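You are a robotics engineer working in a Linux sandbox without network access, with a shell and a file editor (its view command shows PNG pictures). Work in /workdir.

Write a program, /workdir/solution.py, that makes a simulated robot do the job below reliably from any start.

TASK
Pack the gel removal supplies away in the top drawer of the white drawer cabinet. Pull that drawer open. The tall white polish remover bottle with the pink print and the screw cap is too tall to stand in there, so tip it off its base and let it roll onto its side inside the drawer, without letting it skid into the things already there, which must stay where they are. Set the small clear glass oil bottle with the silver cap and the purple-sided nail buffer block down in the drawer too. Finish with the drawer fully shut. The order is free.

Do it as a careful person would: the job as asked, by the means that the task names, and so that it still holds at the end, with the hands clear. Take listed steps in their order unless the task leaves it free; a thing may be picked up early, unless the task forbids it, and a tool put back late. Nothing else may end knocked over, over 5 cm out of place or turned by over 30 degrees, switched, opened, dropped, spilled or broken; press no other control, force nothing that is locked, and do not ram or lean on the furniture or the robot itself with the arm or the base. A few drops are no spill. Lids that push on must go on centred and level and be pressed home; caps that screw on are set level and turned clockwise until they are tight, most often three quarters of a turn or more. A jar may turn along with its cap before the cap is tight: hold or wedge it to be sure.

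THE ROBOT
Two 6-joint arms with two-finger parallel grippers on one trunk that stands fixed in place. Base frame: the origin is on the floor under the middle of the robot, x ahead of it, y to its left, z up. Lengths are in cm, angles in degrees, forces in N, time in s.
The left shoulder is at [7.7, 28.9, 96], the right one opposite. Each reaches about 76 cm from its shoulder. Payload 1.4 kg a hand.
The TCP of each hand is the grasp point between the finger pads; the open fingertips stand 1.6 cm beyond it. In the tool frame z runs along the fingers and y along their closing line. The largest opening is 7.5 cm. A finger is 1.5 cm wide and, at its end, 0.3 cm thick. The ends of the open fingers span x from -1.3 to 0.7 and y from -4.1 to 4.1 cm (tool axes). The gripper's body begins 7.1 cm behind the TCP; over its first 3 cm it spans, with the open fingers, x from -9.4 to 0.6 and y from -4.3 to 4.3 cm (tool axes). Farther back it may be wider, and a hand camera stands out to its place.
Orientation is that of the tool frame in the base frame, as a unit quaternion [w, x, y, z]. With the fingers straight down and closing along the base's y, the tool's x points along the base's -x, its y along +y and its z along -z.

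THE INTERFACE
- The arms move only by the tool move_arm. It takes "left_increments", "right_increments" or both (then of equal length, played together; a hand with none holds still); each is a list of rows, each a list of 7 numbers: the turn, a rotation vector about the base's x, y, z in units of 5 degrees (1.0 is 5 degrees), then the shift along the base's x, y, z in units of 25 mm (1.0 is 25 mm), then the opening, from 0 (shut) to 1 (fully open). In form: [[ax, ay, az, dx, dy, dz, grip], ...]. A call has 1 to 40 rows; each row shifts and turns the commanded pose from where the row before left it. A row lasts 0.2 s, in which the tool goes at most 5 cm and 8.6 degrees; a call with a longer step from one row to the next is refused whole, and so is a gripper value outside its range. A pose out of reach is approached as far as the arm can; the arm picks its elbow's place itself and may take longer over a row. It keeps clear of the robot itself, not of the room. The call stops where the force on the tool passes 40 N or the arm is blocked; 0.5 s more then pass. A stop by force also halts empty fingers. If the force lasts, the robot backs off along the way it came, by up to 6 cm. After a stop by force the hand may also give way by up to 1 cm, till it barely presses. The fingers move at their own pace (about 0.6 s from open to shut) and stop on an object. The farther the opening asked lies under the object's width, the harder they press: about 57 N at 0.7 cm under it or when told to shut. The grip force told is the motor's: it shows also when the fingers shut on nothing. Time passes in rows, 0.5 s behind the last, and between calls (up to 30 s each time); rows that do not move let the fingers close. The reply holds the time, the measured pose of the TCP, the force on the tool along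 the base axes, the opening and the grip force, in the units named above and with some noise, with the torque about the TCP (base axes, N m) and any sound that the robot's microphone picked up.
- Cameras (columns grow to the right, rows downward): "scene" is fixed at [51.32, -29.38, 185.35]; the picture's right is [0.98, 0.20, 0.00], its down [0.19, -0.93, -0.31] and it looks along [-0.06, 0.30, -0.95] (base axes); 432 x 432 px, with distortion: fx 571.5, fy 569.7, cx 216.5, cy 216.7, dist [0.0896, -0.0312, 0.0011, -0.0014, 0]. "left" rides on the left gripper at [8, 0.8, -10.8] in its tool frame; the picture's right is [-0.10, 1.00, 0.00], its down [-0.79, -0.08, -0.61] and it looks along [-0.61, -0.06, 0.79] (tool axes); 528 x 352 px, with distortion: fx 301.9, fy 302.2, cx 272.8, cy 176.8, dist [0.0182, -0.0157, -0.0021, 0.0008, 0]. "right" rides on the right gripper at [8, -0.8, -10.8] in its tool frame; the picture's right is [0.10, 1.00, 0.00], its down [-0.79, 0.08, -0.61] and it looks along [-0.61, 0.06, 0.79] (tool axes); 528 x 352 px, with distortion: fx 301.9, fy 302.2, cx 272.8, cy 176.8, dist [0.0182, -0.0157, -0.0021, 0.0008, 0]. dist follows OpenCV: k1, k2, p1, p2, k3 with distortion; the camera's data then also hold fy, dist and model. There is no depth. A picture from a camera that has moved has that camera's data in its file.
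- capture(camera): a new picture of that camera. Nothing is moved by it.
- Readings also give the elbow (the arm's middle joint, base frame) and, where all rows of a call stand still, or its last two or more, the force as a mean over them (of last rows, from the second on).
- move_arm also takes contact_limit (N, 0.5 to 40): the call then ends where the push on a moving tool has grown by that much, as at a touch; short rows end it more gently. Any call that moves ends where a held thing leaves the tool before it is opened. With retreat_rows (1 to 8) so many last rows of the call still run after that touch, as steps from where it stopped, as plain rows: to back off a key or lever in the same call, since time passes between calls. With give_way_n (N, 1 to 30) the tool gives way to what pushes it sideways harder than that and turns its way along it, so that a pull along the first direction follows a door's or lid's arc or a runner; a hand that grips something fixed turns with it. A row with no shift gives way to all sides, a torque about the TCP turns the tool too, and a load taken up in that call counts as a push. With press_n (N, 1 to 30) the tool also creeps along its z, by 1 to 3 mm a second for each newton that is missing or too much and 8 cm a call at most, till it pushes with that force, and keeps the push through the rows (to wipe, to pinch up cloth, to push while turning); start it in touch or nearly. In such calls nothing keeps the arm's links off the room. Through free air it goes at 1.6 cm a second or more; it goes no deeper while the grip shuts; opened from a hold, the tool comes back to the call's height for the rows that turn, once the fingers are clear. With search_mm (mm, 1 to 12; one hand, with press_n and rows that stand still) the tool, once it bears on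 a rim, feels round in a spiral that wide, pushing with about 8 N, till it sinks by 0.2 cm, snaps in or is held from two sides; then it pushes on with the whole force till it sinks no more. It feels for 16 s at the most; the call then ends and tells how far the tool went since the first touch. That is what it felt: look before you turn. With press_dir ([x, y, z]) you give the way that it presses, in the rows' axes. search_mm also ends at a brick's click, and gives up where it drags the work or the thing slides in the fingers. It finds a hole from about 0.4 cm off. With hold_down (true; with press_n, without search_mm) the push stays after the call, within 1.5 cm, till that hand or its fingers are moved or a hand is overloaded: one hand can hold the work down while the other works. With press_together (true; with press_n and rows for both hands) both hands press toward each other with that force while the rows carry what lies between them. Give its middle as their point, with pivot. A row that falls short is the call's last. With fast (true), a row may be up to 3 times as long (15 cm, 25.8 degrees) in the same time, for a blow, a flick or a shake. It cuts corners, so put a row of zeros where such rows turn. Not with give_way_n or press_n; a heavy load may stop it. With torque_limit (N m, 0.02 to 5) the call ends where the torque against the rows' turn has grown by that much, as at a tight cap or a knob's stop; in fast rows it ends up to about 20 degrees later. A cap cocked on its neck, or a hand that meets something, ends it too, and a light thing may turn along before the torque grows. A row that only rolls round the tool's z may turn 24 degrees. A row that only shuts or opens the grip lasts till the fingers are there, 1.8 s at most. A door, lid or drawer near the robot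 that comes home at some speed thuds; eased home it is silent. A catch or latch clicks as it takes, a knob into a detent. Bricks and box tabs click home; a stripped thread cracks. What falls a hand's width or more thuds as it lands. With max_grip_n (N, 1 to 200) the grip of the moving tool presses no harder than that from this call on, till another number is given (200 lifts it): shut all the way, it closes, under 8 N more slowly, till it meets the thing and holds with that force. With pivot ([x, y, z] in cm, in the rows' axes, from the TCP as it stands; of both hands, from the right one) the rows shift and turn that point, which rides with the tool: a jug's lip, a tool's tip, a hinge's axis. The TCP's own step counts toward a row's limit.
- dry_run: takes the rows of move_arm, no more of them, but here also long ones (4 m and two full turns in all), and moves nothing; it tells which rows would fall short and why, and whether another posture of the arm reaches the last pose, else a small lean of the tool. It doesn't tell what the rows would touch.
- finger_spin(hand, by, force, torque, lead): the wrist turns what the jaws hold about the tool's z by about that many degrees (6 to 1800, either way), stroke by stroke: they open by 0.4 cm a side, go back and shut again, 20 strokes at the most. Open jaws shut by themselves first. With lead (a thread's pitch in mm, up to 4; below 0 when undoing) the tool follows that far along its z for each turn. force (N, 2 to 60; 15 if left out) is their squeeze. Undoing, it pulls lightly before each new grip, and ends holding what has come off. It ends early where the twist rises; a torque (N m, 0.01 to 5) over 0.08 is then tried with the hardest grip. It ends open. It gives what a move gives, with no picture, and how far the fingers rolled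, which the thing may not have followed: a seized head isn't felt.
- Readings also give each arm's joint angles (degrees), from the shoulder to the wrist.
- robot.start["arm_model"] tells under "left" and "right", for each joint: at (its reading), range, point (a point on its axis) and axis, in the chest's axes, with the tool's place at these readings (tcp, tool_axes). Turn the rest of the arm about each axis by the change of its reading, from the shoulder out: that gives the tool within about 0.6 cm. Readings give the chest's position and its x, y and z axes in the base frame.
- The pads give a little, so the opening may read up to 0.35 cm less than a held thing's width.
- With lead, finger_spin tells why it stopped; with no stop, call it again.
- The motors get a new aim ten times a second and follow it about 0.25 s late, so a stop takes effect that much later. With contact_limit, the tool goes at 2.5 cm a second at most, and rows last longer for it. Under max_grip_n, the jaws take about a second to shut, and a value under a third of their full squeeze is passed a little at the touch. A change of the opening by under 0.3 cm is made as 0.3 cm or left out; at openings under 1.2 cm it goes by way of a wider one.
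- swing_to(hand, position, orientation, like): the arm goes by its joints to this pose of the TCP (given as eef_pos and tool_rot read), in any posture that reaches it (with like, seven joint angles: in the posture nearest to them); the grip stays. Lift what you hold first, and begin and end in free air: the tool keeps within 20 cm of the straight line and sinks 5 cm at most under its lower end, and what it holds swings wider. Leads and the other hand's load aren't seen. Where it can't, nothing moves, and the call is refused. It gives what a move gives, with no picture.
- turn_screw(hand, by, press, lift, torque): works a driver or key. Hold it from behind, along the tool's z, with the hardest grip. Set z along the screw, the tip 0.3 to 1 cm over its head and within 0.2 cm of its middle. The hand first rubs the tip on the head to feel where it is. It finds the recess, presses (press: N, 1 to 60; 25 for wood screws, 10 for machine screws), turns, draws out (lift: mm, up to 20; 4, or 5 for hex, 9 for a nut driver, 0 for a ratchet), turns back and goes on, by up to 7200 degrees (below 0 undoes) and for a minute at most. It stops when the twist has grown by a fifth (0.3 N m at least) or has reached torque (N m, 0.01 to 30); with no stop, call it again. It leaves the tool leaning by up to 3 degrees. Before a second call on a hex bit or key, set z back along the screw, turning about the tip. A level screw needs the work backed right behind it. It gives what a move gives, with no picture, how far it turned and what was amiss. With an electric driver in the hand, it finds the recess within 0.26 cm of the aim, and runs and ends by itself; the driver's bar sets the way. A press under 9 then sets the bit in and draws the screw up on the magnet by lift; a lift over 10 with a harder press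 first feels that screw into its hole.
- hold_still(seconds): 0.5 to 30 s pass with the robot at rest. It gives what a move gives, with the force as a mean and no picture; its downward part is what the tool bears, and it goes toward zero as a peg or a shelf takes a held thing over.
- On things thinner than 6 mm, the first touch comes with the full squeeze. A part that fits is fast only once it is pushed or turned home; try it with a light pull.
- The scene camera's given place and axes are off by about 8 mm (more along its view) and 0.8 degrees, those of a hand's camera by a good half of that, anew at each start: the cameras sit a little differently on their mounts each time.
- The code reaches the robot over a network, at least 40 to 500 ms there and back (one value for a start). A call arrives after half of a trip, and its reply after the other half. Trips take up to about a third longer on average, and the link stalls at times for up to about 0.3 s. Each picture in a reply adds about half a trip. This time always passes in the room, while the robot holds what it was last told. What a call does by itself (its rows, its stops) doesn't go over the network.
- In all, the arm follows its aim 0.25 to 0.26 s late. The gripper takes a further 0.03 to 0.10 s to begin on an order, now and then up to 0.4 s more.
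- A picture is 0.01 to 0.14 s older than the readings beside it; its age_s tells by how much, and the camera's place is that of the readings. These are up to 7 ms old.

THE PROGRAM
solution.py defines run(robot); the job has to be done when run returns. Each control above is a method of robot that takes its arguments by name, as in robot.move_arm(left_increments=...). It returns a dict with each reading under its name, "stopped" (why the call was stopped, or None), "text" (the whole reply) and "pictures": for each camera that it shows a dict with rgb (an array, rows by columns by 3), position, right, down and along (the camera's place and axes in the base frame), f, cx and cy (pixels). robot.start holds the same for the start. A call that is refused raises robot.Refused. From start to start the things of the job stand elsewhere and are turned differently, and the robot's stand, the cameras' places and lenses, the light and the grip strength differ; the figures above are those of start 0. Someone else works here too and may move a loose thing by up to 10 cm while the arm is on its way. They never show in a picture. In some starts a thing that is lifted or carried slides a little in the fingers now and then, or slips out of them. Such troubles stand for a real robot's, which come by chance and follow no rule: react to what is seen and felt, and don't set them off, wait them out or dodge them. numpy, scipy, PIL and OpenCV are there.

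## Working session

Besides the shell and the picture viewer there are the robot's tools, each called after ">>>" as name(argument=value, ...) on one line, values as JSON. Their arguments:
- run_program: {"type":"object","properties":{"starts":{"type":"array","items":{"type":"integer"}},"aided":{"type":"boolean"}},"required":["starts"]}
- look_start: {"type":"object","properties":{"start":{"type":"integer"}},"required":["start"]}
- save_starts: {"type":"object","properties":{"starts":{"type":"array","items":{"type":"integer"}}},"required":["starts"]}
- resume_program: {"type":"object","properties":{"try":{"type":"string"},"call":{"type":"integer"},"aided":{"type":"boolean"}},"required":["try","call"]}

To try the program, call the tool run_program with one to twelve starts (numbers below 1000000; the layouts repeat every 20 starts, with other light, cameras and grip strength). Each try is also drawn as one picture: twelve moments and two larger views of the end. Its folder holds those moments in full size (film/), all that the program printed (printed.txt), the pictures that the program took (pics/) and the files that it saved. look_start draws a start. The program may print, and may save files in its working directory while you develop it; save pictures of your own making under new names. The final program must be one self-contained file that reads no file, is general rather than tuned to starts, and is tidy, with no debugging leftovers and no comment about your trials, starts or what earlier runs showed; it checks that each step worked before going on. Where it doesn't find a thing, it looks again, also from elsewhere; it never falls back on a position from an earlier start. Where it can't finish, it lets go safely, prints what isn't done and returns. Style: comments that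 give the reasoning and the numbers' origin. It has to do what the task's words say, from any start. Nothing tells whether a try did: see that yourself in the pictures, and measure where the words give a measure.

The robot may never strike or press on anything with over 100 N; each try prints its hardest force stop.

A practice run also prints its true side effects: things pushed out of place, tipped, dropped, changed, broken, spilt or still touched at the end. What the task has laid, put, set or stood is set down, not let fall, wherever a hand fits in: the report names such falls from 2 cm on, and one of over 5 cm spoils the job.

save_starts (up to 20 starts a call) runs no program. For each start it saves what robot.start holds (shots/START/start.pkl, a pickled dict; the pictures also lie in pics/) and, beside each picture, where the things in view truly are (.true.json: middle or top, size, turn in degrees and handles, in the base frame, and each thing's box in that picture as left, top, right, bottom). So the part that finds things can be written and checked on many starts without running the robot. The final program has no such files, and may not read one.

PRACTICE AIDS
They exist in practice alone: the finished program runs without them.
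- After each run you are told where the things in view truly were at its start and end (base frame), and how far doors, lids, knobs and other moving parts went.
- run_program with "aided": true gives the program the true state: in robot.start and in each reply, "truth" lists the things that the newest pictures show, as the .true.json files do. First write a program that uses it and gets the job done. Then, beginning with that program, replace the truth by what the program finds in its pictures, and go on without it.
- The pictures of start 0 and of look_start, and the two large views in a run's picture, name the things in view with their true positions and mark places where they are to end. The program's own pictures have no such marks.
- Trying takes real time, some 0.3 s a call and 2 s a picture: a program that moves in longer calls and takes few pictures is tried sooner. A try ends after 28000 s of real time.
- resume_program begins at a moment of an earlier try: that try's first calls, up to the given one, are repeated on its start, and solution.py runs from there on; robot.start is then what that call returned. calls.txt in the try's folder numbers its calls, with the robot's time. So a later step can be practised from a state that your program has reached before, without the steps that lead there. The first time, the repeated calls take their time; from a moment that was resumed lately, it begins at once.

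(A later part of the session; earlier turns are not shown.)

>>> run_program(starts=[1], aided=true)

```text
start 1: the program crashed; ended at 303 s after 138 calls; force stops 1, the hardest at 40 N; side effects: stock unit drawer6 is still touched; picture: runs/013_start1/film.png
truly, at the start (base frame, cm): top drawer middle [83.5, -18.0, 58.9], slid to 0.0 (shut 0.0, open 41.5); polish remover bottle middle [61.9, 33.4, 82.6], turned -100.0 degrees; cuticle oil bottle middle [48.0, 36.8, 78.6], turned -90.0 degrees; nail buffer middle [42.3, 31.9, 76.6], turned 78.0 degrees; oil brush cap middle [48.0, 36.8, 80.2], turned -90.0 degrees; lid middle [61.9, 33.4, 88.7], turned -100.0 degrees
truly, at the end (base frame, cm): top drawer middle [75.5, -18.0, 58.9], slid to 7.98 (shut 0.0, open 41.5); polish remover bottle middle [65.0, -8.9, 63.1], turned -107.0 degrees; top drawer inside top [84.1, -18.0, 56.6], turned -90.0 degrees; cuticle oil bottle middle [87.5, -23.9, 59.1], turned -91.0 degrees; nail buffer middle [80.5, -21.5, 57.2], turned 152.0 degrees; nail brush middle [66.1, -14.6, 58.2], turned -46.0 degrees; lid middle [61.8, -8.5, 68.3], turned -107.0 degrees; nail buffer middle [68.1, -24.5, 57.2], turned -96.0 degrees; nail buffer middle [73.1, -24.5, 57.2], turned -85.0 degrees; second drawer middle [83.5, -18.0, 48.3], slid to 0.0 (shut 0.0, open 41.5); oil brush cap middle [87.5, -23.9, 60.8], turned -91.0 degrees; hand towel middle [92.5, -14.5, 69.1], its own corners [[70.9, -1.9, 68.3], [71.0, -2.8, 68.9], [70.7, -3.2, 69.4], [72.5, -2.5, 70.0]], 26% lying open; third drawer middle [83.5, -18.0, 37.7], slid to 0.0 (shut 0.0, open 41.5); desk towel middle [69.9, 14.1, 76.3], its own corners [[64.6, 19.6, 76.1], [64.4, 19.1, 76.3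], [64.6, 19.0, 76.5], [65.0, 19.4, 76.6]], 28% lying open; lint-free wipe middle [68.5, 34.8, 76.1], its own corners [[64.7, 37.4, 76.1], [66.2, 31.5, 76.1], [72.2, 32.1, 76.1], [70.8, 38.0, 76.1]], 100% lying open; lint-free wipe middle [66.9, 26.1, 76.1], its own corners [[64.2, 29.9, 76.1], [63.6, 23.9, 76.2], [69.5, 22.4, 76.1], [70.1, 28.4, 76.2]], 100% lying open
truly, parts that move: top drawer slides from 0 (shut) to 415 (open) mm: 0 at the start, 0 to 347.7 on the way, 79.8 at the end; second drawer slides from 0 (shut) to 415 (open) mm: 0 at the start, 0 to 0 on the way, 0 at the end; third drawer slides from 0 (shut) to 415 (open) mm: 0 at the start, 0 to 0 on the way, 0 at the end; fourth drawer slides from 0 (shut) to 415 (open) mm: 0 at the start, 0 to 0 on the way, 0 at the end; sanding bit turns from 0 (shut) to 360 (open) degrees: 0 at the start, 0 to 0 on the way, 0 at the end
 59.21] err [ 0.43  0.05 -0.43] slack [ 0.28 -0.2   0.24] F [-3.2, -0.1, 4.4] gap 3.51 16.9 
259.0 right released at [-2.45 -5.57 59.26] err [ 0.47  0.12 -0.38] slack [-0.01 -0.2  -0.12] F [-1.7, -0.4, 1.1] gap 5.5 0.0 
now at [-3.3 -5.9 60.1]
view right packed 3.1
polish remover bottle [28.51  7.4  63.3 ]
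nail buffer [24.51 -3.5  57.15]
oil bottle [31.41 -5.9  60.1 ]
push right [ 0.27  0.   -0.96] [ 0.64  0.   -0.77] [-0.  1. -0.] [-33.84   0.3   65.24] [ 2.77  0.3  64.93]
284.3 right pushed at [-2.54  0.3  61.01] err [-5.31  0.   -3.92] slack [-0.07 -0.25 -0.  ] F [-12.9, -2.4, 13.3] gap 0.0 0.1 
pull 6.01
289.6 right pressed at [-2.18  0.21 60.78] err [-4.95 -0.09 -4.15] slack [-0.07 -0.25 -0.  ] F [-17.2, 1.5, 11.7] gap 0.0 0.1 
297.1 right pressed at [-3.4  -0.11 60.27] err [-6.17 -0.41 -4.66] slack [-0.07 -0.25 -0.  ] F [2.9, 0.3, -0.9] gap 0.0 0.0 ['stops so far: 1', 'stopped in row 31 (right hand): the arm was blocked (hand on something outside); the comma']
view right shut 2.1
Traceback (most recent call last):
  File "solution.py", line 1034, in run
    j.shut()
    ~~~~~~^^
  File "solution.py", line 1018, in shut
    h.move(p[-1]-4*u+2*UP,R[-1]); s.cab(h,'shut'); print('pull',s.room.pull)
                                  ~~~~~^^^^^^^^^^
  File "solution.py", line 933, in cab
    def cab(s,h,tag): return s.view(h,np.stack(grid([FRONT_U],(-15,0,15),(25,40,55,66)),-1),[.75,0,-.65],45,tag)
                             ~~~~~~^^^^^^^^^^^^^^^^^^^^^^^^^^^^^^^^^^^^^^^^^^^^^^^^^^^^^^^^^^^^^^^^^^^^^^^^^^^^^
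  File "solution.py", line 928, in view
    if m<9: h.travel(p,R); s.update(h.name,tag); return True
            ~~~~~~~~^^^^^
  File "solution.py", line 573, in travel
    self.travel_joints(self.arm.inverse(p, R)[0])
    ~~~~~~~~~~~~~~~~~~^^^^^^^^^^^^^^^^^^^^^^^^^^^
  File "solution.py", line 577, in travel_joints
    self.glide(p[1:], R[1:], 13.0 if self.load else 18.0)
    ~~~~~~~~~~^^^^^^^^^^^^^^^^^^^^^^^^^^^^^^^^^^^^^^^^^^^
  File "solution.py", line 556, in glide
    raise Trouble(f"the {self.name} arm was stopped: {stopped}")
<run_path>.Trouble: the right arm was stopped: stopped in row 9 (right hand): the force on the tool passed its limit at 40 N (the readings are from after the stop); the commanded pose is now the measured one
```

```bash
cd /workdir && ls . src dev runs && wc -l src/*.py dev/aided2.py && cat runs/013_start1/printed.txt
```

```text
.:
b.sh
caps.py
dev
mont.py
pics
runs
shots
solution.py
src
start0
tab.py
view

dev:
aided1.py
aided2.py
build.py
cam.py
data.py
e1.py
e2.py
e3.py
e4.py
e5.py
e6.py
kin.py
mot.py
plan_test.py
pt2.py
t1.py
t10.py
t11.py
t12.py
t2.py
t3.py
t4.py
t5.py
t6.py
t7.py
t8.py
t9.py

runs:
002_start15
003_start0
004_start0
005_start0
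006_start0
006_start1
006_start2
009_start0
010_start0
011_start0
012_start0
013_start1

src:
10_geometry.py
15_camera.py
20_arm.py
30_room.py
40_body.py
60_plans.py
   73 src/10_geometry.py
   53 src/15_camera.py
  103 src/20_arm.py
  134 src/30_room.py
  230 src/40_body.py
  288 src/60_plans.py
  138 dev/aided2.py
 1019 total
view left cab 3.0
view left desk0 2.3
view left desk1 2.3
view right cab 2.1
30.9 right at handle at [ 0.05 -0.1  60.65] err [ 0.05 -0.1  -0.05] slack [-0.03 -0.09 -0.16] F [-1.2, -0.5, 0.1] gap 3.59 0.1 
33.2 right gripped at [ 0.5  -0.06 61.02] err [ 0.5  -0.06  0.32] slack [-0.03 -0.09 -0.16] F [-3.9, -1.3, 2.2] gap 1.15 26.5 
39.8 right pulled at [-35.18   0.53  60.45] err [ 1.82  0.53 -0.25] slack [-0.03 -0.09 -0.16] F [3.5, 0.4, -7.4] gap 1.2 28.9 
43.2 right open at [-34.97   0.51  60.48] err [ 2.03  0.51 -0.22] slack [-0.03 -0.09 -0.16] F [0.2, -0.1, 1.6] gap 3.57 0.1 
view right drawer 2.9
pull 34.77 contents [('nail brush', array([13.07,  4.  , 58.2 ]), [9.5, 3.6, 3.4], -82.0), ('nail buffer', array([12.07, -6.5 , 57.2 ]), [3.6, 2.6, 1.3], -96.0), ('nail buffer', array([17.07, -6.5 , 57.2 ]), [3.6, 2.6, 1.3], -85.0)]
59.6 left at at [-2.07 51.43 84.24] err [0.03 0.03 0.24] slack [ 0.19 -0.04  0.01] F [-8.3, -0.3, 0.9] gap 7.5 0.1 
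63.0 left grip at [-2.01 51.37 84.16] err [ 0.09 -0.03  0.16] slack [ 0.19 -0.04  0.01] F [2.5, 0.5, -0.4] gap 4.35 17.3 
65.2 left lifted at [-2.43 51.41 88.01] err [-0.33  0.01 -0.99] slack [ 0.42 -0.05  0.7 ] F [10.3, 1.8, -1.1] gap 4.35 16.1 
   true-thought [ 0.16 -0.04 -0.1 ] 2
put at [-13.77   7.5   63.35] 0.3193788659553317 tool z [ 0.32 -0.38 -0.87]
73.8 left above at [-13.62   7.87  74.12] err [0.08 0.43 0.41] slack [ 0.37 -0.35  0.42] F [1.0, 0.4, 0.4] gap 4.35 16.3 
   true-thought [ 0.08 -0.05 -0.31] 1
78.5 left touch at [-13.1    7.09  64.98] err [ 0.6  -0.35  0.27] slack [ 0.55 -0.53  0.58] F [-5.0, 3.6, 2.8] gap 4.35 16.6 
81.5 left released at [-13.08   7.05  65.01] err [ 0.62 -0.39  0.3 ] slack [ 0.19 -0.04  0.01] F [-0.2, 0.2, 0.4] gap 6.83 0.1 
now at [-13.1   7.   63.3]
tip right [ 0.64  0.   -0.77]
104.0 right tipped at [-9.22  7.3  68.86] err [0.32 0.3  0.52] slack [ 0.1  -0.06  0.04] F [-5.2, -1.3, 2.9] gap 1.68 0.0 
view right lying 3.1
BOTTLE [-13.1   7.   63.3] -> [-6.3  7.4 63.3] axis [0. 0. 1.]
126.1 left at desk at [-21.7   50.3   77.42] err [-0.06  0.11 -0.18] slack [ 0.04 -0.09  0.05] F [-0.5, -0.6, 5.7] gap 6.3 0.2 
127.5 left at at [-21.71  50.37  77.48] err [-0.07  0.18 -0.12] slack [ 0.04 -0.09  0.05] F [2.9, -1.1, -1.4] gap 6.3 0.0 
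131.1 left grip at [-21.71  50.38  77.51] err [-0.07  0.19 -0.09] slack [ 0.04 -0.09  0.05] F [3.1, -0.7, 0.1] gap 2.27 6.1 
133.1 left lifted at [-21.52  50.24  82.56] err [ 0.12  0.05 -0.04] slack [-0.04 -0.12  0.08] F [0.9, 0.3, -2.1] gap 2.27 5.8 
   true-thought [-0.18  0.14  0.  ] 2
put at [-21.    28.7   76.65] 0.008100000000001094 tool z [ 0.  0. -1.]
139.4 left above at [-21.48  28.33  86.55] err [-0.13 -0.04  0.04] slack [ 0.05 -0.09  0.05] F [-5.2, 4.2, -0.9] gap 2.27 6.6 
   true-thought [ 0.13 -0.15 -0.19] 2
144.4 left touch at [-21.6   28.32  77.66] err [-0.25 -0.05  0.15] slack [ 0.03 -0.22 -0.03] F [-3.6, 2.3, 4.1] gap 2.27 6.0 
147.2 left released at [-21.58  28.43  77.72] err [-0.23  0.06  0.21] slack [ 0.04 -0.09  0.05] F [1.2, 0.5, -0.4] gap 4.66 0.1 
now at [-21.2   28.6   76.65]
162.7 right at desk at [-22.2   28.14  78.61] err [-0.47 -0.14  0.87] slack [-0.07 -0.15 -0.24] F [-7.0, -7.1, 5.2] gap 6.19 0.1 
164.3 right at at [-22.38  28.33  78.8 ] err [-0.65  0.05  1.06] slack [-0.07 -0.15 -0.24] F [4.6, 5.8, 0.2] gap 6.19 0.0 
167.7 right grip at [-22.28  28.25  78.77] err [-0.55 -0.03  1.03] slack [-0.07 -0.15 -0.24] F [-0.4, -2.0, -1.3] gap 2.21 6.5 
169.5 right lifted at [-21.94  28.12  82.23] err [-0.21 -0.16 -0.51] slack [ 0.07 -0.04  0.12] F [-1.5, -1.0, -1.9] gap 2.21 6.6 
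   true-thought [ 0.48 -0.75  0.1 ] 3
put at [-10.74  -3.    57.2 ] 0.0 tool z [ 0.3  -0.18 -0.94]
176.5 right above at [-11.45  -2.09  68.67] err [0.12 0.14 0.35] slack [-0.01 -0.13 -0.13] F [0.7, 1.2, 2.0] gap 2.21 6.6 
   true-thought [ 0.3  -0.45  0.85] 3
184.2 right touch at [-11.49  -2.02  58.5 ] err [ 0.08  0.21 -0.82] slack [ 0.02 -0.13 -0.1 ] F [-6.4, -2.0, 6.8] gap 2.21 6.3 
187.0 right released at [-11.36  -2.49  58.71] err [ 0.21 -0.26 -0.61] slack [-0.07 -0.15 -0.24] F [0.2, -0.7, 0.6] gap 4.7 0.0 
now at [-10.2   -3.5   57.15]
203.8 left at at [-15.92  54.87  78.98] err [ 0.08  0.07 -0.02] slack [ 0.05 -0.17 -0.02] F [0.2, 0.0, 1.7] gap 7.16 0.0 
207.6 left grip at [-15.98  54.88  78.65] err [ 0.02  0.08 -0.35] slack [ 0.05 -0.17 -0.02] F [-1.6, -0.1, 1.3] gap 3.51 13.6 
209.5 left lifted at [-16.12  54.66  83.45] err [-0.12 -0.14 -0.55] slack [ 0.14 -0.07  0.36] F [0.3, 0.2, -3.0] gap 3.51 14.2 
   true-thought [-0.08  0.02 -0.1 ] 1
put at [-21.   28.7  79.6] 0.0 tool z [-0.  0. -1.]
213.1 left above at [-20.96  28.72  87.67] err [ 0.02 -0.06  0.02] slack [ 0.12 -0.03  0.35] F [0.8, 1.0, -0.6] gap 3.51 14.1 
   true-thought [-0.12 -0.24 -0.32] 1
218.1 left touch at [-20.97  28.74  78.85] err [ 0.01 -0.04  0.2 ] slack [ 0.05 -0.07  0.27] F [-1.7, 1.9, 3.5] gap 3.49 14.1 
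220.8 left released at [-20.86  28.77  78.95] err [ 0.12 -0.01  0.3 ] slack [ 0.05 -0.17 -0.02] F [-1.7, 1.5, 0.4] gap 5.48 0.0 
now at [-21.   28.5  79.6]
238.1 right at at [-20.98  28.53  79.07] err [0.02 0.03 0.07] slack [-0.01 -0.2  -0.12] F [-1.0, 1.1, 0.3] gap 6.91 0.0 
241.4 right grip at [-20.72  28.81  79.09] err [0.28 0.31 0.09] slack [-0.01 -0.2  -0.12] F [1.7, 2.7, 1.7] gap 3.61 15.0 
243.4 right lifted at [-21.36  28.21  83.04] err [-0.36 -0.29 -0.96] slack [0.24 0.01 0.55] F [-2.4, -4.5, -3.8] gap 3.57 10.5 
   true-thought [ 0.03 -1.01 -0.16] 3
put at [-3.21 -6.   60.15] 0.492907530855613 tool z [ 0.58  0.02 -0.81]
249.4 right above at [-2.94 -5.47 68.94] err [-0.02  0.22  0.3 ] slack [ 0.25 -0.15  0.34] F [0.0, 0.2, 1.2] gap 3.55 10.6 
   true-thought [-0.58  0.18  0.45] 2
256.4 right touch at [-2.49 -5.64 59.21] err [ 0.43  0.05 -0.43] slack [ 0.28 -0.2   0.24] F [-3.2, -0.1, 4.4] gap 3.51 16.9 
259.0 right released at [-2.45 -5.57 59.26] err [ 0.47  0.12 -0.38] slack [-0.01 -0.2  -0.12] F [-1.7, -0.4, 1.1] gap 5.5 0.0 
now at [-3.3 -5.9 60.1]
view right packed 3.1
polish remover bottle [28.51  7.4  63.3 ]
nail buffer [24.51 -3.5  57.15]
oil bottle [31.41 -5.9  60.1 ]
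push right [ 0.27  0.   -0.96] [ 0.64  0.   -0.77] [-0.  1. -0.] [-33.84   0.3   65.24] [ 2.77  0.3  64.93]
284.3 right pushed at [-2.54  0.3  61.01] err [-5.31  0.   -3.92] slack [-0.07 -0.25 -0.  ] F [-12.9, -2.4, 13.3] gap 0.0 0.1 
pull 6.01
289.6 right pressed at [-2.18  0.21 60.78] err [-4.95 -0.09 -4.15] slack [-0.07 -0.25 -0.  ] F [-17.2, 1.5, 11.7] gap 0.0 0.1 
297.1 right pressed at [-3.4  -0.11 60.27] err [-6.17 -0.41 -4.66] slack [-0.07 -0.25 -0.  ] F [2.9, 0.3, -0.9] gap 0.0 0.0 ['stops so far: 1', 'stopped in row 31 (right hand): the arm was blocked (hand on something outside); the comma']
view right shut 2.1
Traceback (most recent call last):
  File "solution.py", line 1034, in run
    j.shut()
    ~~~~~~^^
  File "solution.py", line 1018, in shut
    h.move(p[-1]-4*u+2*UP,R[-1]); s.cab(h,'shut'); print('pull',s.room.pull)
                                  ~~~~~^^^^^^^^^^
  File "solution.py", line 933, in cab
    def cab(s,h,tag): return s.view(h,np.stack(grid([FRONT_U],(-15,0,15),(25,40,55,66)),-1),[.75,0,-.65],45,tag)
                             ~~~~~~^^^^^^^^^^^^^^^^^^^^^^^^^^^^^^^^^^^^^^^^^^^^^^^^^^^^^^^^^^^^^^^^^^^^^^^^^^^^^
  File "solution.py", line 928, in view
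    if m<9: h.travel(p,R); s.update(h.name,tag); return True
            ~~~~~~~~^^^^^
  File "solution.py", line 573, in travel
    self.travel_joints(self.arm.inverse(p, R)[0])
    ~~~~~~~~~~~~~~~~~~^^^^^^^^^^^^^^^^^^^^^^^^^^^
  File "solution.py", line 577, in travel_joints
    self.glide(p[1:], R[1:], 13.0 if self.load else 18.0)
    ~~~~~~~~~~^^^^^^^^^^^^^^^^^^^^^^^^^^^^^^^^^^^^^^^^^^^
  File "solution.py", line 556, in glide
    raise Trouble(f"the {self.name} arm was stopped: {stopped}")
<run_path>.Trouble: the right arm was stopped: stopped in row 9 (right hand): the force on the tool passed its limit at 40 N (the readings are from after the stop); the commanded pose is now the measured one
```

```bash
cd /workdir && cat src/10_geometry.py src/15_camera.py src/20_arm.py src/30_room.py
```

```text
import copy
import itertools

import cv2
import numpy as np
from scipy.ndimage import gaussian_filter, map_coordinates
from scipy.optimize import least_squares
from scipy.spatial.transform import Rotation

# --------------------------------------------------------------------------
# Geometry.  Lengths are in cm and angles in degrees throughout.
# --------------------------------------------------------------------------

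UP = np.array([0.0, 0.0, 1.0])
HANDS = ("left", "right")


def unit(v):
    v = np.asarray(v, float)
    return v / np.linalg.norm(v, axis=-1, keepdims=True)


def turn(axis, angle):
    """Rotation matrices about the axis 0, 1 or 2 (x, y, z); angle may be an array."""
    a = np.radians(np.asarray(angle, float))
    i, j = (axis + 1) % 3, (axis + 2) % 3
    R = np.zeros(a.shape + (3, 3))
    R[..., axis, axis] = 1
    R[..., i, i] = R[..., j, j] = np.cos(a)
    R[..., j, i] = np.sin(a)
    R[..., i, j] = -np.sin(a)
    return R


def from_rotvec(v):
    return Rotation.from_rotvec(np.array(v, float), degrees=True).as_matrix()


def to_rotvec(R):
    return Rotation.from_matrix(R).as_rotvec(degrees=True)


def apply(R, v):
    """R @ v over stacks of matrices and vectors."""
    return (R @ np.asarray(v, float)[..., None])[..., 0]


def heading(angle):
    a = np.radians(angle)
    return np.stack([np.cos(a), np.sin(a), np.zeros_like(a)], -1)


def bearing(v):
    return np.degrees(np.arctan2(v[..., 1], v[..., 0]))


def wrap(angle, period=360.0):
    return (angle + period / 2) % period - period / 2


def leaning(tilt, towards, roll=0.0):
    """Tool whose fingers point down, swung by tilt towards a compass bearing.

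    Without roll the fingers close along a level line and the camera trails.
    """
    return turn(2, towards) @ turn(1, 180.0 - np.asarray(tilt, float)) @ turn(2, roll)


def grid(*axes):
    """All combinations of the given values, as one flat array per axis."""
    return [g.ravel() for g in np.meshgrid(*[np.asarray(a, float) for a in axes], indexing="ij")]


class View:
    """A picture with its camera: where points show, and what pixels look at."""

    def __init__(self, picture):
        self.rgb = np.asarray(picture["rgb"])
        self.eye = np.array(picture["position"], float)
        self.axes = Rotation.from_matrix(np.c_[picture["right"], picture["down"], picture["along"]]).as_matrix()
        self.focal = np.array([picture["f"], picture.get("fy", picture["f"])], float)
        self.middle = np.array([picture["cx"], picture["cy"]], float)
        self.dist = np.array(picture.get("dist", np.zeros(5)), float)
        self.clear = np.ones(self.rgb.shape[:2], bool)      # False where the own fingers hide the room

    def moved(self, R, about, shift=0.0):
        """The same picture, had the camera been turned about a point and shifted."""
        view = copy.copy(self)
        view.eye, view.axes = about + R @ (self.eye - about) + shift, R @ self.axes
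        return view

    def project(self, points):
        """Pixels of points; those behind the camera or far to its side land well outside the picture."""
        local = (np.asarray(points, float) - self.eye) @ self.axes
        x, y = np.moveaxis(np.clip(local[..., :2] / np.maximum(local[..., 2:], 1e-3), -1.3, 1.3), -1, 0)
        k1, k2, p1, p2, k3 = self.dist
        r2 = np.minimum(x * x + y * y, 1.5)
        gain = 1 + r2 * (k1 + r2 * (k2 + r2 * k3))
        bent = [x * gain + 2 * p1 * x * y + p2 * (r2 + 2 * x * x), y * gain + p1 * (r2 + 2 * y * y) + 2 * p2 * x * y]
        return np.stack(bent, -1) * self.focal + self.middle

    def at_height(self, pixels, z):
        """Where the pixels' rays come down to a height."""
        pixels = np.asarray(pixels, float)
        flat = ((pixels - self.middle) / self.focal).reshape(-1, 1, 2)
        flat = cv2.undistortPoints(flat, np.eye(3), self.dist).reshape(pixels.shape)
        ray = np.concatenate([flat, np.ones_like(flat[..., :1])], -1) @ self.axes.T
        return self.eye + ray * (z - self.eye[2]) / np.minimum(ray[..., 2:], -1e-3)

    def sample(self, image, pixels):
        """Interpolated values of an image at pixels, 0 outside."""
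        flat = np.reshape(pixels, (-1, 2))
        return map_coordinates(image, flat[:, ::-1].T, order=1, output=float).reshape(np.shape(pixels)[:-1])

    def shows(self, pixels):
        return self.sample(self.clear.view(np.uint8), pixels) > 0.99

    def hide(self, points, margin):
        """Mark a convex body's outline, widened by so many pixels, as not showing the room."""
        mask = np.zeros(self.clear.shape, np.uint8)
        hull = cv2.convexHull(self.project(points).round().astype(np.int32))
        cv2.fillConvexPoly(mask, hull, 1)
        cv2.polylines(mask, [hull], True, 1, 2 * margin + 1)
        self.clear = self.clear & (mask == 0)


# --------------------------------------------------------------------------
# The arms.  Link lengths are those of robot.start["arm_model"].
# --------------------------------------------------------------------------

SHOULDER_Z = 96.0
SHOULDER_OUT = 2.0                          # from the first joint's axis to the second's
UPPER_ARM = 26.4
FOREARM = np.hypot(24.5, 6.0)
FOREARM_KINK = np.degrees(np.arctan2(6.0, 24.5))
WRIST_LINK = 7.4
WRIST_TO_TCP = np.array([4.4, 0.0, 16.63])  # tool axes
FLANGE = turn(1, 90.0)                      # the tool's axes with the arm pointing ahead

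# Joints as used here: bearing, shoulder, elbow, wrist pitch, wrist swing, roll.
# The elbow stays 15 degrees short of straight, where the arm would lose control of its reach.
JOINT_LOW = np.array([-140.0, -88.0, FOREARM_KINK + 15.0, -88.0, -88.0, -118.0])
JOINT_HIGH = np.array([140.0, 118.0, 175.0, 88.0, 88.0, 118.0])


# A finger's corners in the tool's frame: x, z and how thick it is there.
FINGER = [(-1.3, 1.6, 0.3), (0.7, 1.6, 0.3), (0.7, -5.2, 2.6), (0.7, -7.1, 2.6), (-9.4, -5.2, 2.6), (-9.4, -7.1, 2.6)]


def finger_bodies(gap):
    """The corners of the two fingers and of the palm (tool frame)."""
    fingers = [[(x, s * (gap / 2 + y), z) for x, z, thick in FINGER for y in (0, thick)] for s in (-1, 1)]
    return [np.array(f) for f in fingers] + [np.stack(grid((-9.4, 0.6), (-6.5, 6.5), (-6.7, -8.0)), -1)]


class Arm:
    """Closed-form kinematics of one arm, over stacks of poses (base frame)."""

    def __init__(self, start, hand):
        self.hand = hand
        self.side = 1.0 if hand == "left" else -1.0
        foot = np.add(start["arm_model"][hand]["point"][0], start["chest position"])
        self.foot = np.array([foot[0], foot[1], SHOULDER_Z])

    def forward(self, q):
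        """TCP, tool axes, and the points shoulder, elbow, wrist pitch axis, wrist."""
        q = np.asarray(q, float)
        out = heading(q[..., 0])

        def link(length, from_vertical):
            a = np.radians(from_vertical)[..., None]
            return length * (np.sin(a) * out + np.cos(a) * UP)

        pitch = q[..., 1] + q[..., 2] + q[..., 3]
        shoulder = self.foot + SHOULDER_OUT * out
        elbow = shoulder + link(UPPER_ARM, q[..., 1])
        knuckle = elbow + link(FOREARM, q[..., 1] + q[..., 2] - FOREARM_KINK)
        wrist = knuckle + link(WRIST_LINK, pitch)
        R = turn(2, q[..., 0]) @ turn(1, pitch - 90) @ turn(2, q[..., 4]) @ turn(0, q[..., 5]) @ FLANGE
        return wrist + R @ WRIST_TO_TCP, R, (shoulder, elbow, knuckle, wrist)

    def inverse(self, p, R):
        """Joints for a pose, and how many degrees they stay inside their limits (below 0: out of reach)."""
        wrist = p - R @ WRIST_TO_TCP - self.foot
        way = bearing(wrist)
        M = turn(2, -way) @ R @ FLANGE.T
        swing = np.degrees(np.arcsin(np.clip(M[..., 1, 0], -1, 1)))
        droop = np.arctan2(-M[..., 2, 0], M[..., 0, 0])
        roll = np.degrees(np.arctan2(-M[..., 1, 2], M[..., 1, 1]))
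        x = np.hypot(wrist[..., 0], wrist[..., 1]) - SHOULDER_OUT - WRIST_LINK * np.cos(droop)
        z = wrist[..., 2] + WRIST_LINK * np.sin(droop)
        cosine = (x * x + z * z - UPPER_ARM ** 2 - FOREARM ** 2) / (2 * UPPER_ARM * FOREARM)
        bend = np.arccos(np.clip(cosine, -1, 1))
        lift = np.degrees(np.arctan2(x, z) - np.arctan2(FOREARM * np.sin(bend), UPPER_ARM + FOREARM * np.cos(bend)))
        elbow = np.degrees(bend) + FOREARM_KINK
        pitch = wrap(np.degrees(droop) + 90 - lift - elbow)
        q = np.stack(np.broadcast_arrays(way, lift, elbow, pitch, swing, roll), -1)
        return q, np.minimum(q - JOINT_LOW, JOINT_HIGH - q).min(-1)

    def balls(self, q, gap):
        """The arm as balls: centres, radii, and how many of the first ones are fingertips.

        The hand's measures are those of the data sheet and of its outline in the cameras.
        """
        p, R, (shoulder, elbow, knuckle, wrist) = self.forward(q)
        tips, hand = [], []
        for s in (-1, 1):
            y = s * gap / 2
            tips += [(x, y + s * 0.2, 1.3, 0.3) for x in (-1.0, 0.4)]
            tips += [(x, y + s * 0.35, 0.0, 0.4) for x in (-2.2, -1.0, 0.3)]
            hand += [(x, y + s * 0.6, -2.0, 0.7) for x in (-3.7, -1.9, 0.0)]
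            hand += [(x, y + s * 0.9, -4.3, 1.0) for x in (-6.0, -3.2, -0.3)]
            hand += [(x, y + s * 1.2, -6.4, 1.4) for x in (-8.3, -5.6, -3.0, -0.6)]
        hand += [(x, y, -8.7, 1.6) for x in (-7.9, -4.4, -0.9) for y in (-3.0, 0.0, 3.0)]
        hand += [(-4.4, 0.0, z, 3.1) for z in (-11.5, -14.5, -17.5)]
        hand += [(x, 0.0, -12.0, 0.7) for x in (0.5, 2.0, 3.5, 5.0, 6.5)]      # the camera's stalk
        hand += [(8.7, 0.8 * self.side, -11.7, 1.9)]                            # the camera
        local = np.array(tips + hand)
        centres = [p[..., None, :] + local[:, :3] @ np.swapaxes(R, -1, -2)]
        radii = list(local[:, 3])
        motor = np.cross(unit(wrist - knuckle), np.cross(UP, heading(np.asarray(q)[..., 0])))
        links = [(wrist + 6.8 * motor, 4.3), (knuckle + 3.0 * motor, 4.0)]
        links += [(knuckle + f * (elbow - knuckle), 4.2) for f in np.linspace(0, 1, 6)]
        links += [(elbow + f * (shoulder - elbow), 4.2) for f in (0.2, 0.4)]
        centres += [c[..., None, :] for c, _ in links]
        radii += [r for _, r in links]
        return np.concatenate(centres, -2), np.array(radii), len(tips)


# --------------------------------------------------------------------------
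# The furniture, in the room's frame: the origin is on the floor under the
# middle of the shut top drawer's handle, u runs into the cabinet, v to its
# left.  The measures were taken from pictures of the furniture; where it
# stands is found anew in every run.
# --------------------------------------------------------------------------

HANDLE_Z = 60.7
FRONT_U = 3.8               # the cabinet's front, behind the handle's bar
CABINET_HALF = 18.0
CABINET_Z = 68.8
GAP_TOP_Z = 66.4            # the dark gap over the top drawer; five more drawers follow
GAP_PITCH = 10.6
GAP_HALF = 15.65            # the gaps beside the drawers
INSIDE_U = 6.0              # the inside of the shut drawer begins here
INSIDE_LENGTH = 44.0
INSIDE_HALF = 14.0
DRAWER_Z = 56.55
DRAWER_RIM_Z = 63.4
DESK_Z = 76.0
DESK_U = -27.0              # the desk's front edge
DESK_V = 22.7               # its edge beside the cabinet
WALL_V = -56.0

# The robot's shoulder plate, pedestal and mast (base frame: x, y and z ranges), as dry_run bounds them.
TRUNK = [(-6, 16.3, -41, 41, 79.6, 90), (0, 10, -6.5, 6.5, 0, 80), (-5, 1, -3, 3, 90, 150)]


class Box:
    """An upright box, turned by yaw about the vertical (base frame)."""

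    def __init__(self, centre, size, yaw=0.0):
        self.centre = np.array(centre, float)
        self.half = np.array(size, float) / 2
        self.yaw = float(yaw)

    def distance(self, points):
        """Signed distance of points from the box."""
        d = np.abs((points - self.centre) @ turn(2, self.yaw)) - self.half
        return np.sqrt((np.maximum(d, 0) ** 2).sum(-1)) + np.minimum(d.max(-1), 0)


class Room:
    """Where the furniture stands, how far the drawer is out, and what lies about."""

    def __init__(self, origin, yaw):
        self.origin = np.array([origin[0], origin[1], 0.0])
        self.yaw = float(yaw)
        self.pull = 0.0
        self.things = {}        # the three things to pack, by name
        self.contents = []      # boxes round what was in the drawer already

    @property
    def axes(self):
        return turn(2, self.yaw)

    def to_base(self, points):
        return np.asarray(points, float) @ self.axes.T + self.origin

    def to_room(self, points):
        return (np.asarray(points, float) - self.origin) @ self.axes

    def box(self, *ranges):
        low, high = np.array(ranges[0::2], float), np.array(ranges[1::2], float)
        return Box(self.to_base((low + high) / 2), high - low, self.yaw)

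    def supports(self):
        """What things stand on.  Fingertips have to come close to these."""
        return [self.box(DESK_U, 60, DESK_V, 160, 0, DESK_Z),
                self.box(INSIDE_U - self.pull, 10, -INSIDE_HALF, INSIDE_HALF, 55.5, DRAWER_Z)]

    def drawer_parts(self):
        front = FRONT_U - self.pull
        return [self.box(front, INSIDE_U - self.pull, -GAP_HALF, GAP_HALF, 55.5, GAP_TOP_Z),
                self.box(front - 4.4, front, -6.3, 6.3, HANDLE_Z - 0.6, HANDLE_Z + 0.8),
                self.box(front, 10, INSIDE_HALF, INSIDE_HALF + 0.6, 55.5, DRAWER_RIM_Z),
                self.box(front, 10, -INSIDE_HALF - 0.6, -INSIDE_HALF, 55.5, DRAWER_RIM_Z)]

    def fixtures(self):
        return [self.box(FRONT_U, 55, -CABINET_HALF, CABINET_HALF, 0, CABINET_Z),
                self.box(FRONT_U + 2.5, 55, -CABINET_HALF, CABINET_HALF, 0, CABINET_Z + 3),  # with its towels
                self.box(-0.6, FRONT_U, -6.3, 6.3, 0, HANDLE_Z - GAP_PITCH + 1),             # the lower handles
                self.box(1, 60, DESK_V + 3, 160, 0, DESK_Z + 3),      # towel, wipes and drill on the desk
                self.box(-200, 200, WALL_V - 10, WALL_V, 0, 250),
                *[Box(np.add(t[0::2], t[1::2]) / 2, np.subtract(t[1::2], t[0::2])) for t in TRUNK]]

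    def obstacles(self, without=()):
        """All but the supports.  without may name things, and "drawer" for its moving parts."""
        boxes = self.fixtures() + [t.box() for name, t in self.things.items() if name not in without]
        return boxes if "drawer" in without else boxes + self.drawer_parts() + self.contents

    def in_drawer(self, point):
        u, v, z = self.to_room(point)
        return abs(v) < INSIDE_HALF and 0 < u + self.pull - INSIDE_U < INSIDE_LENGTH and DRAWER_Z < z < GAP_TOP_Z


# --------------------------------------------------------------------------
# The things to pack.  A thing's own z runs from its base to its top.
# --------------------------------------------------------------------------

REMOVER, OIL, BUFFER = "polish remover bottle", "oil bottle", "nail buffer"
SIZE = {REMOVER: (4.8, 4.8, 13.6), OIL: (3.5, 3.5, 7.2), BUFFER: (3.6, 2.7, 1.3)}


class Thing:
    """One of the three things: the middle of its bounding box and its own axes (base frame)."""

    def __init__(self, name, centre, axes):
        self.name = name
        self.size = np.array(SIZE[name])
        self.centre = np.array(centre, float)
        self.axes = np.array(axes, float)

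    @property
    def upright(self):
        return abs(self.axes[2, 2]) > 0.7

    @property
    def height(self):
        return self.size[np.abs(self.axes[2]).argmax()]

    def box(self):
        standing = np.abs(self.axes[2]).argmax()
        a, b = [i for i in range(3) if i != standing]
        return Box(self.centre, self.size[[a, b, standing]], bearing(self.axes[:, a]))

    def balls(self):
        """Centres (base frame) and radii of balls that cover the thing."""
        radius = np.hypot(*self.size[:2]) / 2 if self.name != REMOVER else self.size[0] / 2 + 0.3
        reach = max(self.size[2] / 2 - radius / 2, 0)
        along = np.linspace(-reach, reach, 1 + int(2 * reach / radius))
        return self.centre + along[:, None] * self.axes[:, 2], np.full(len(along), radius)
```

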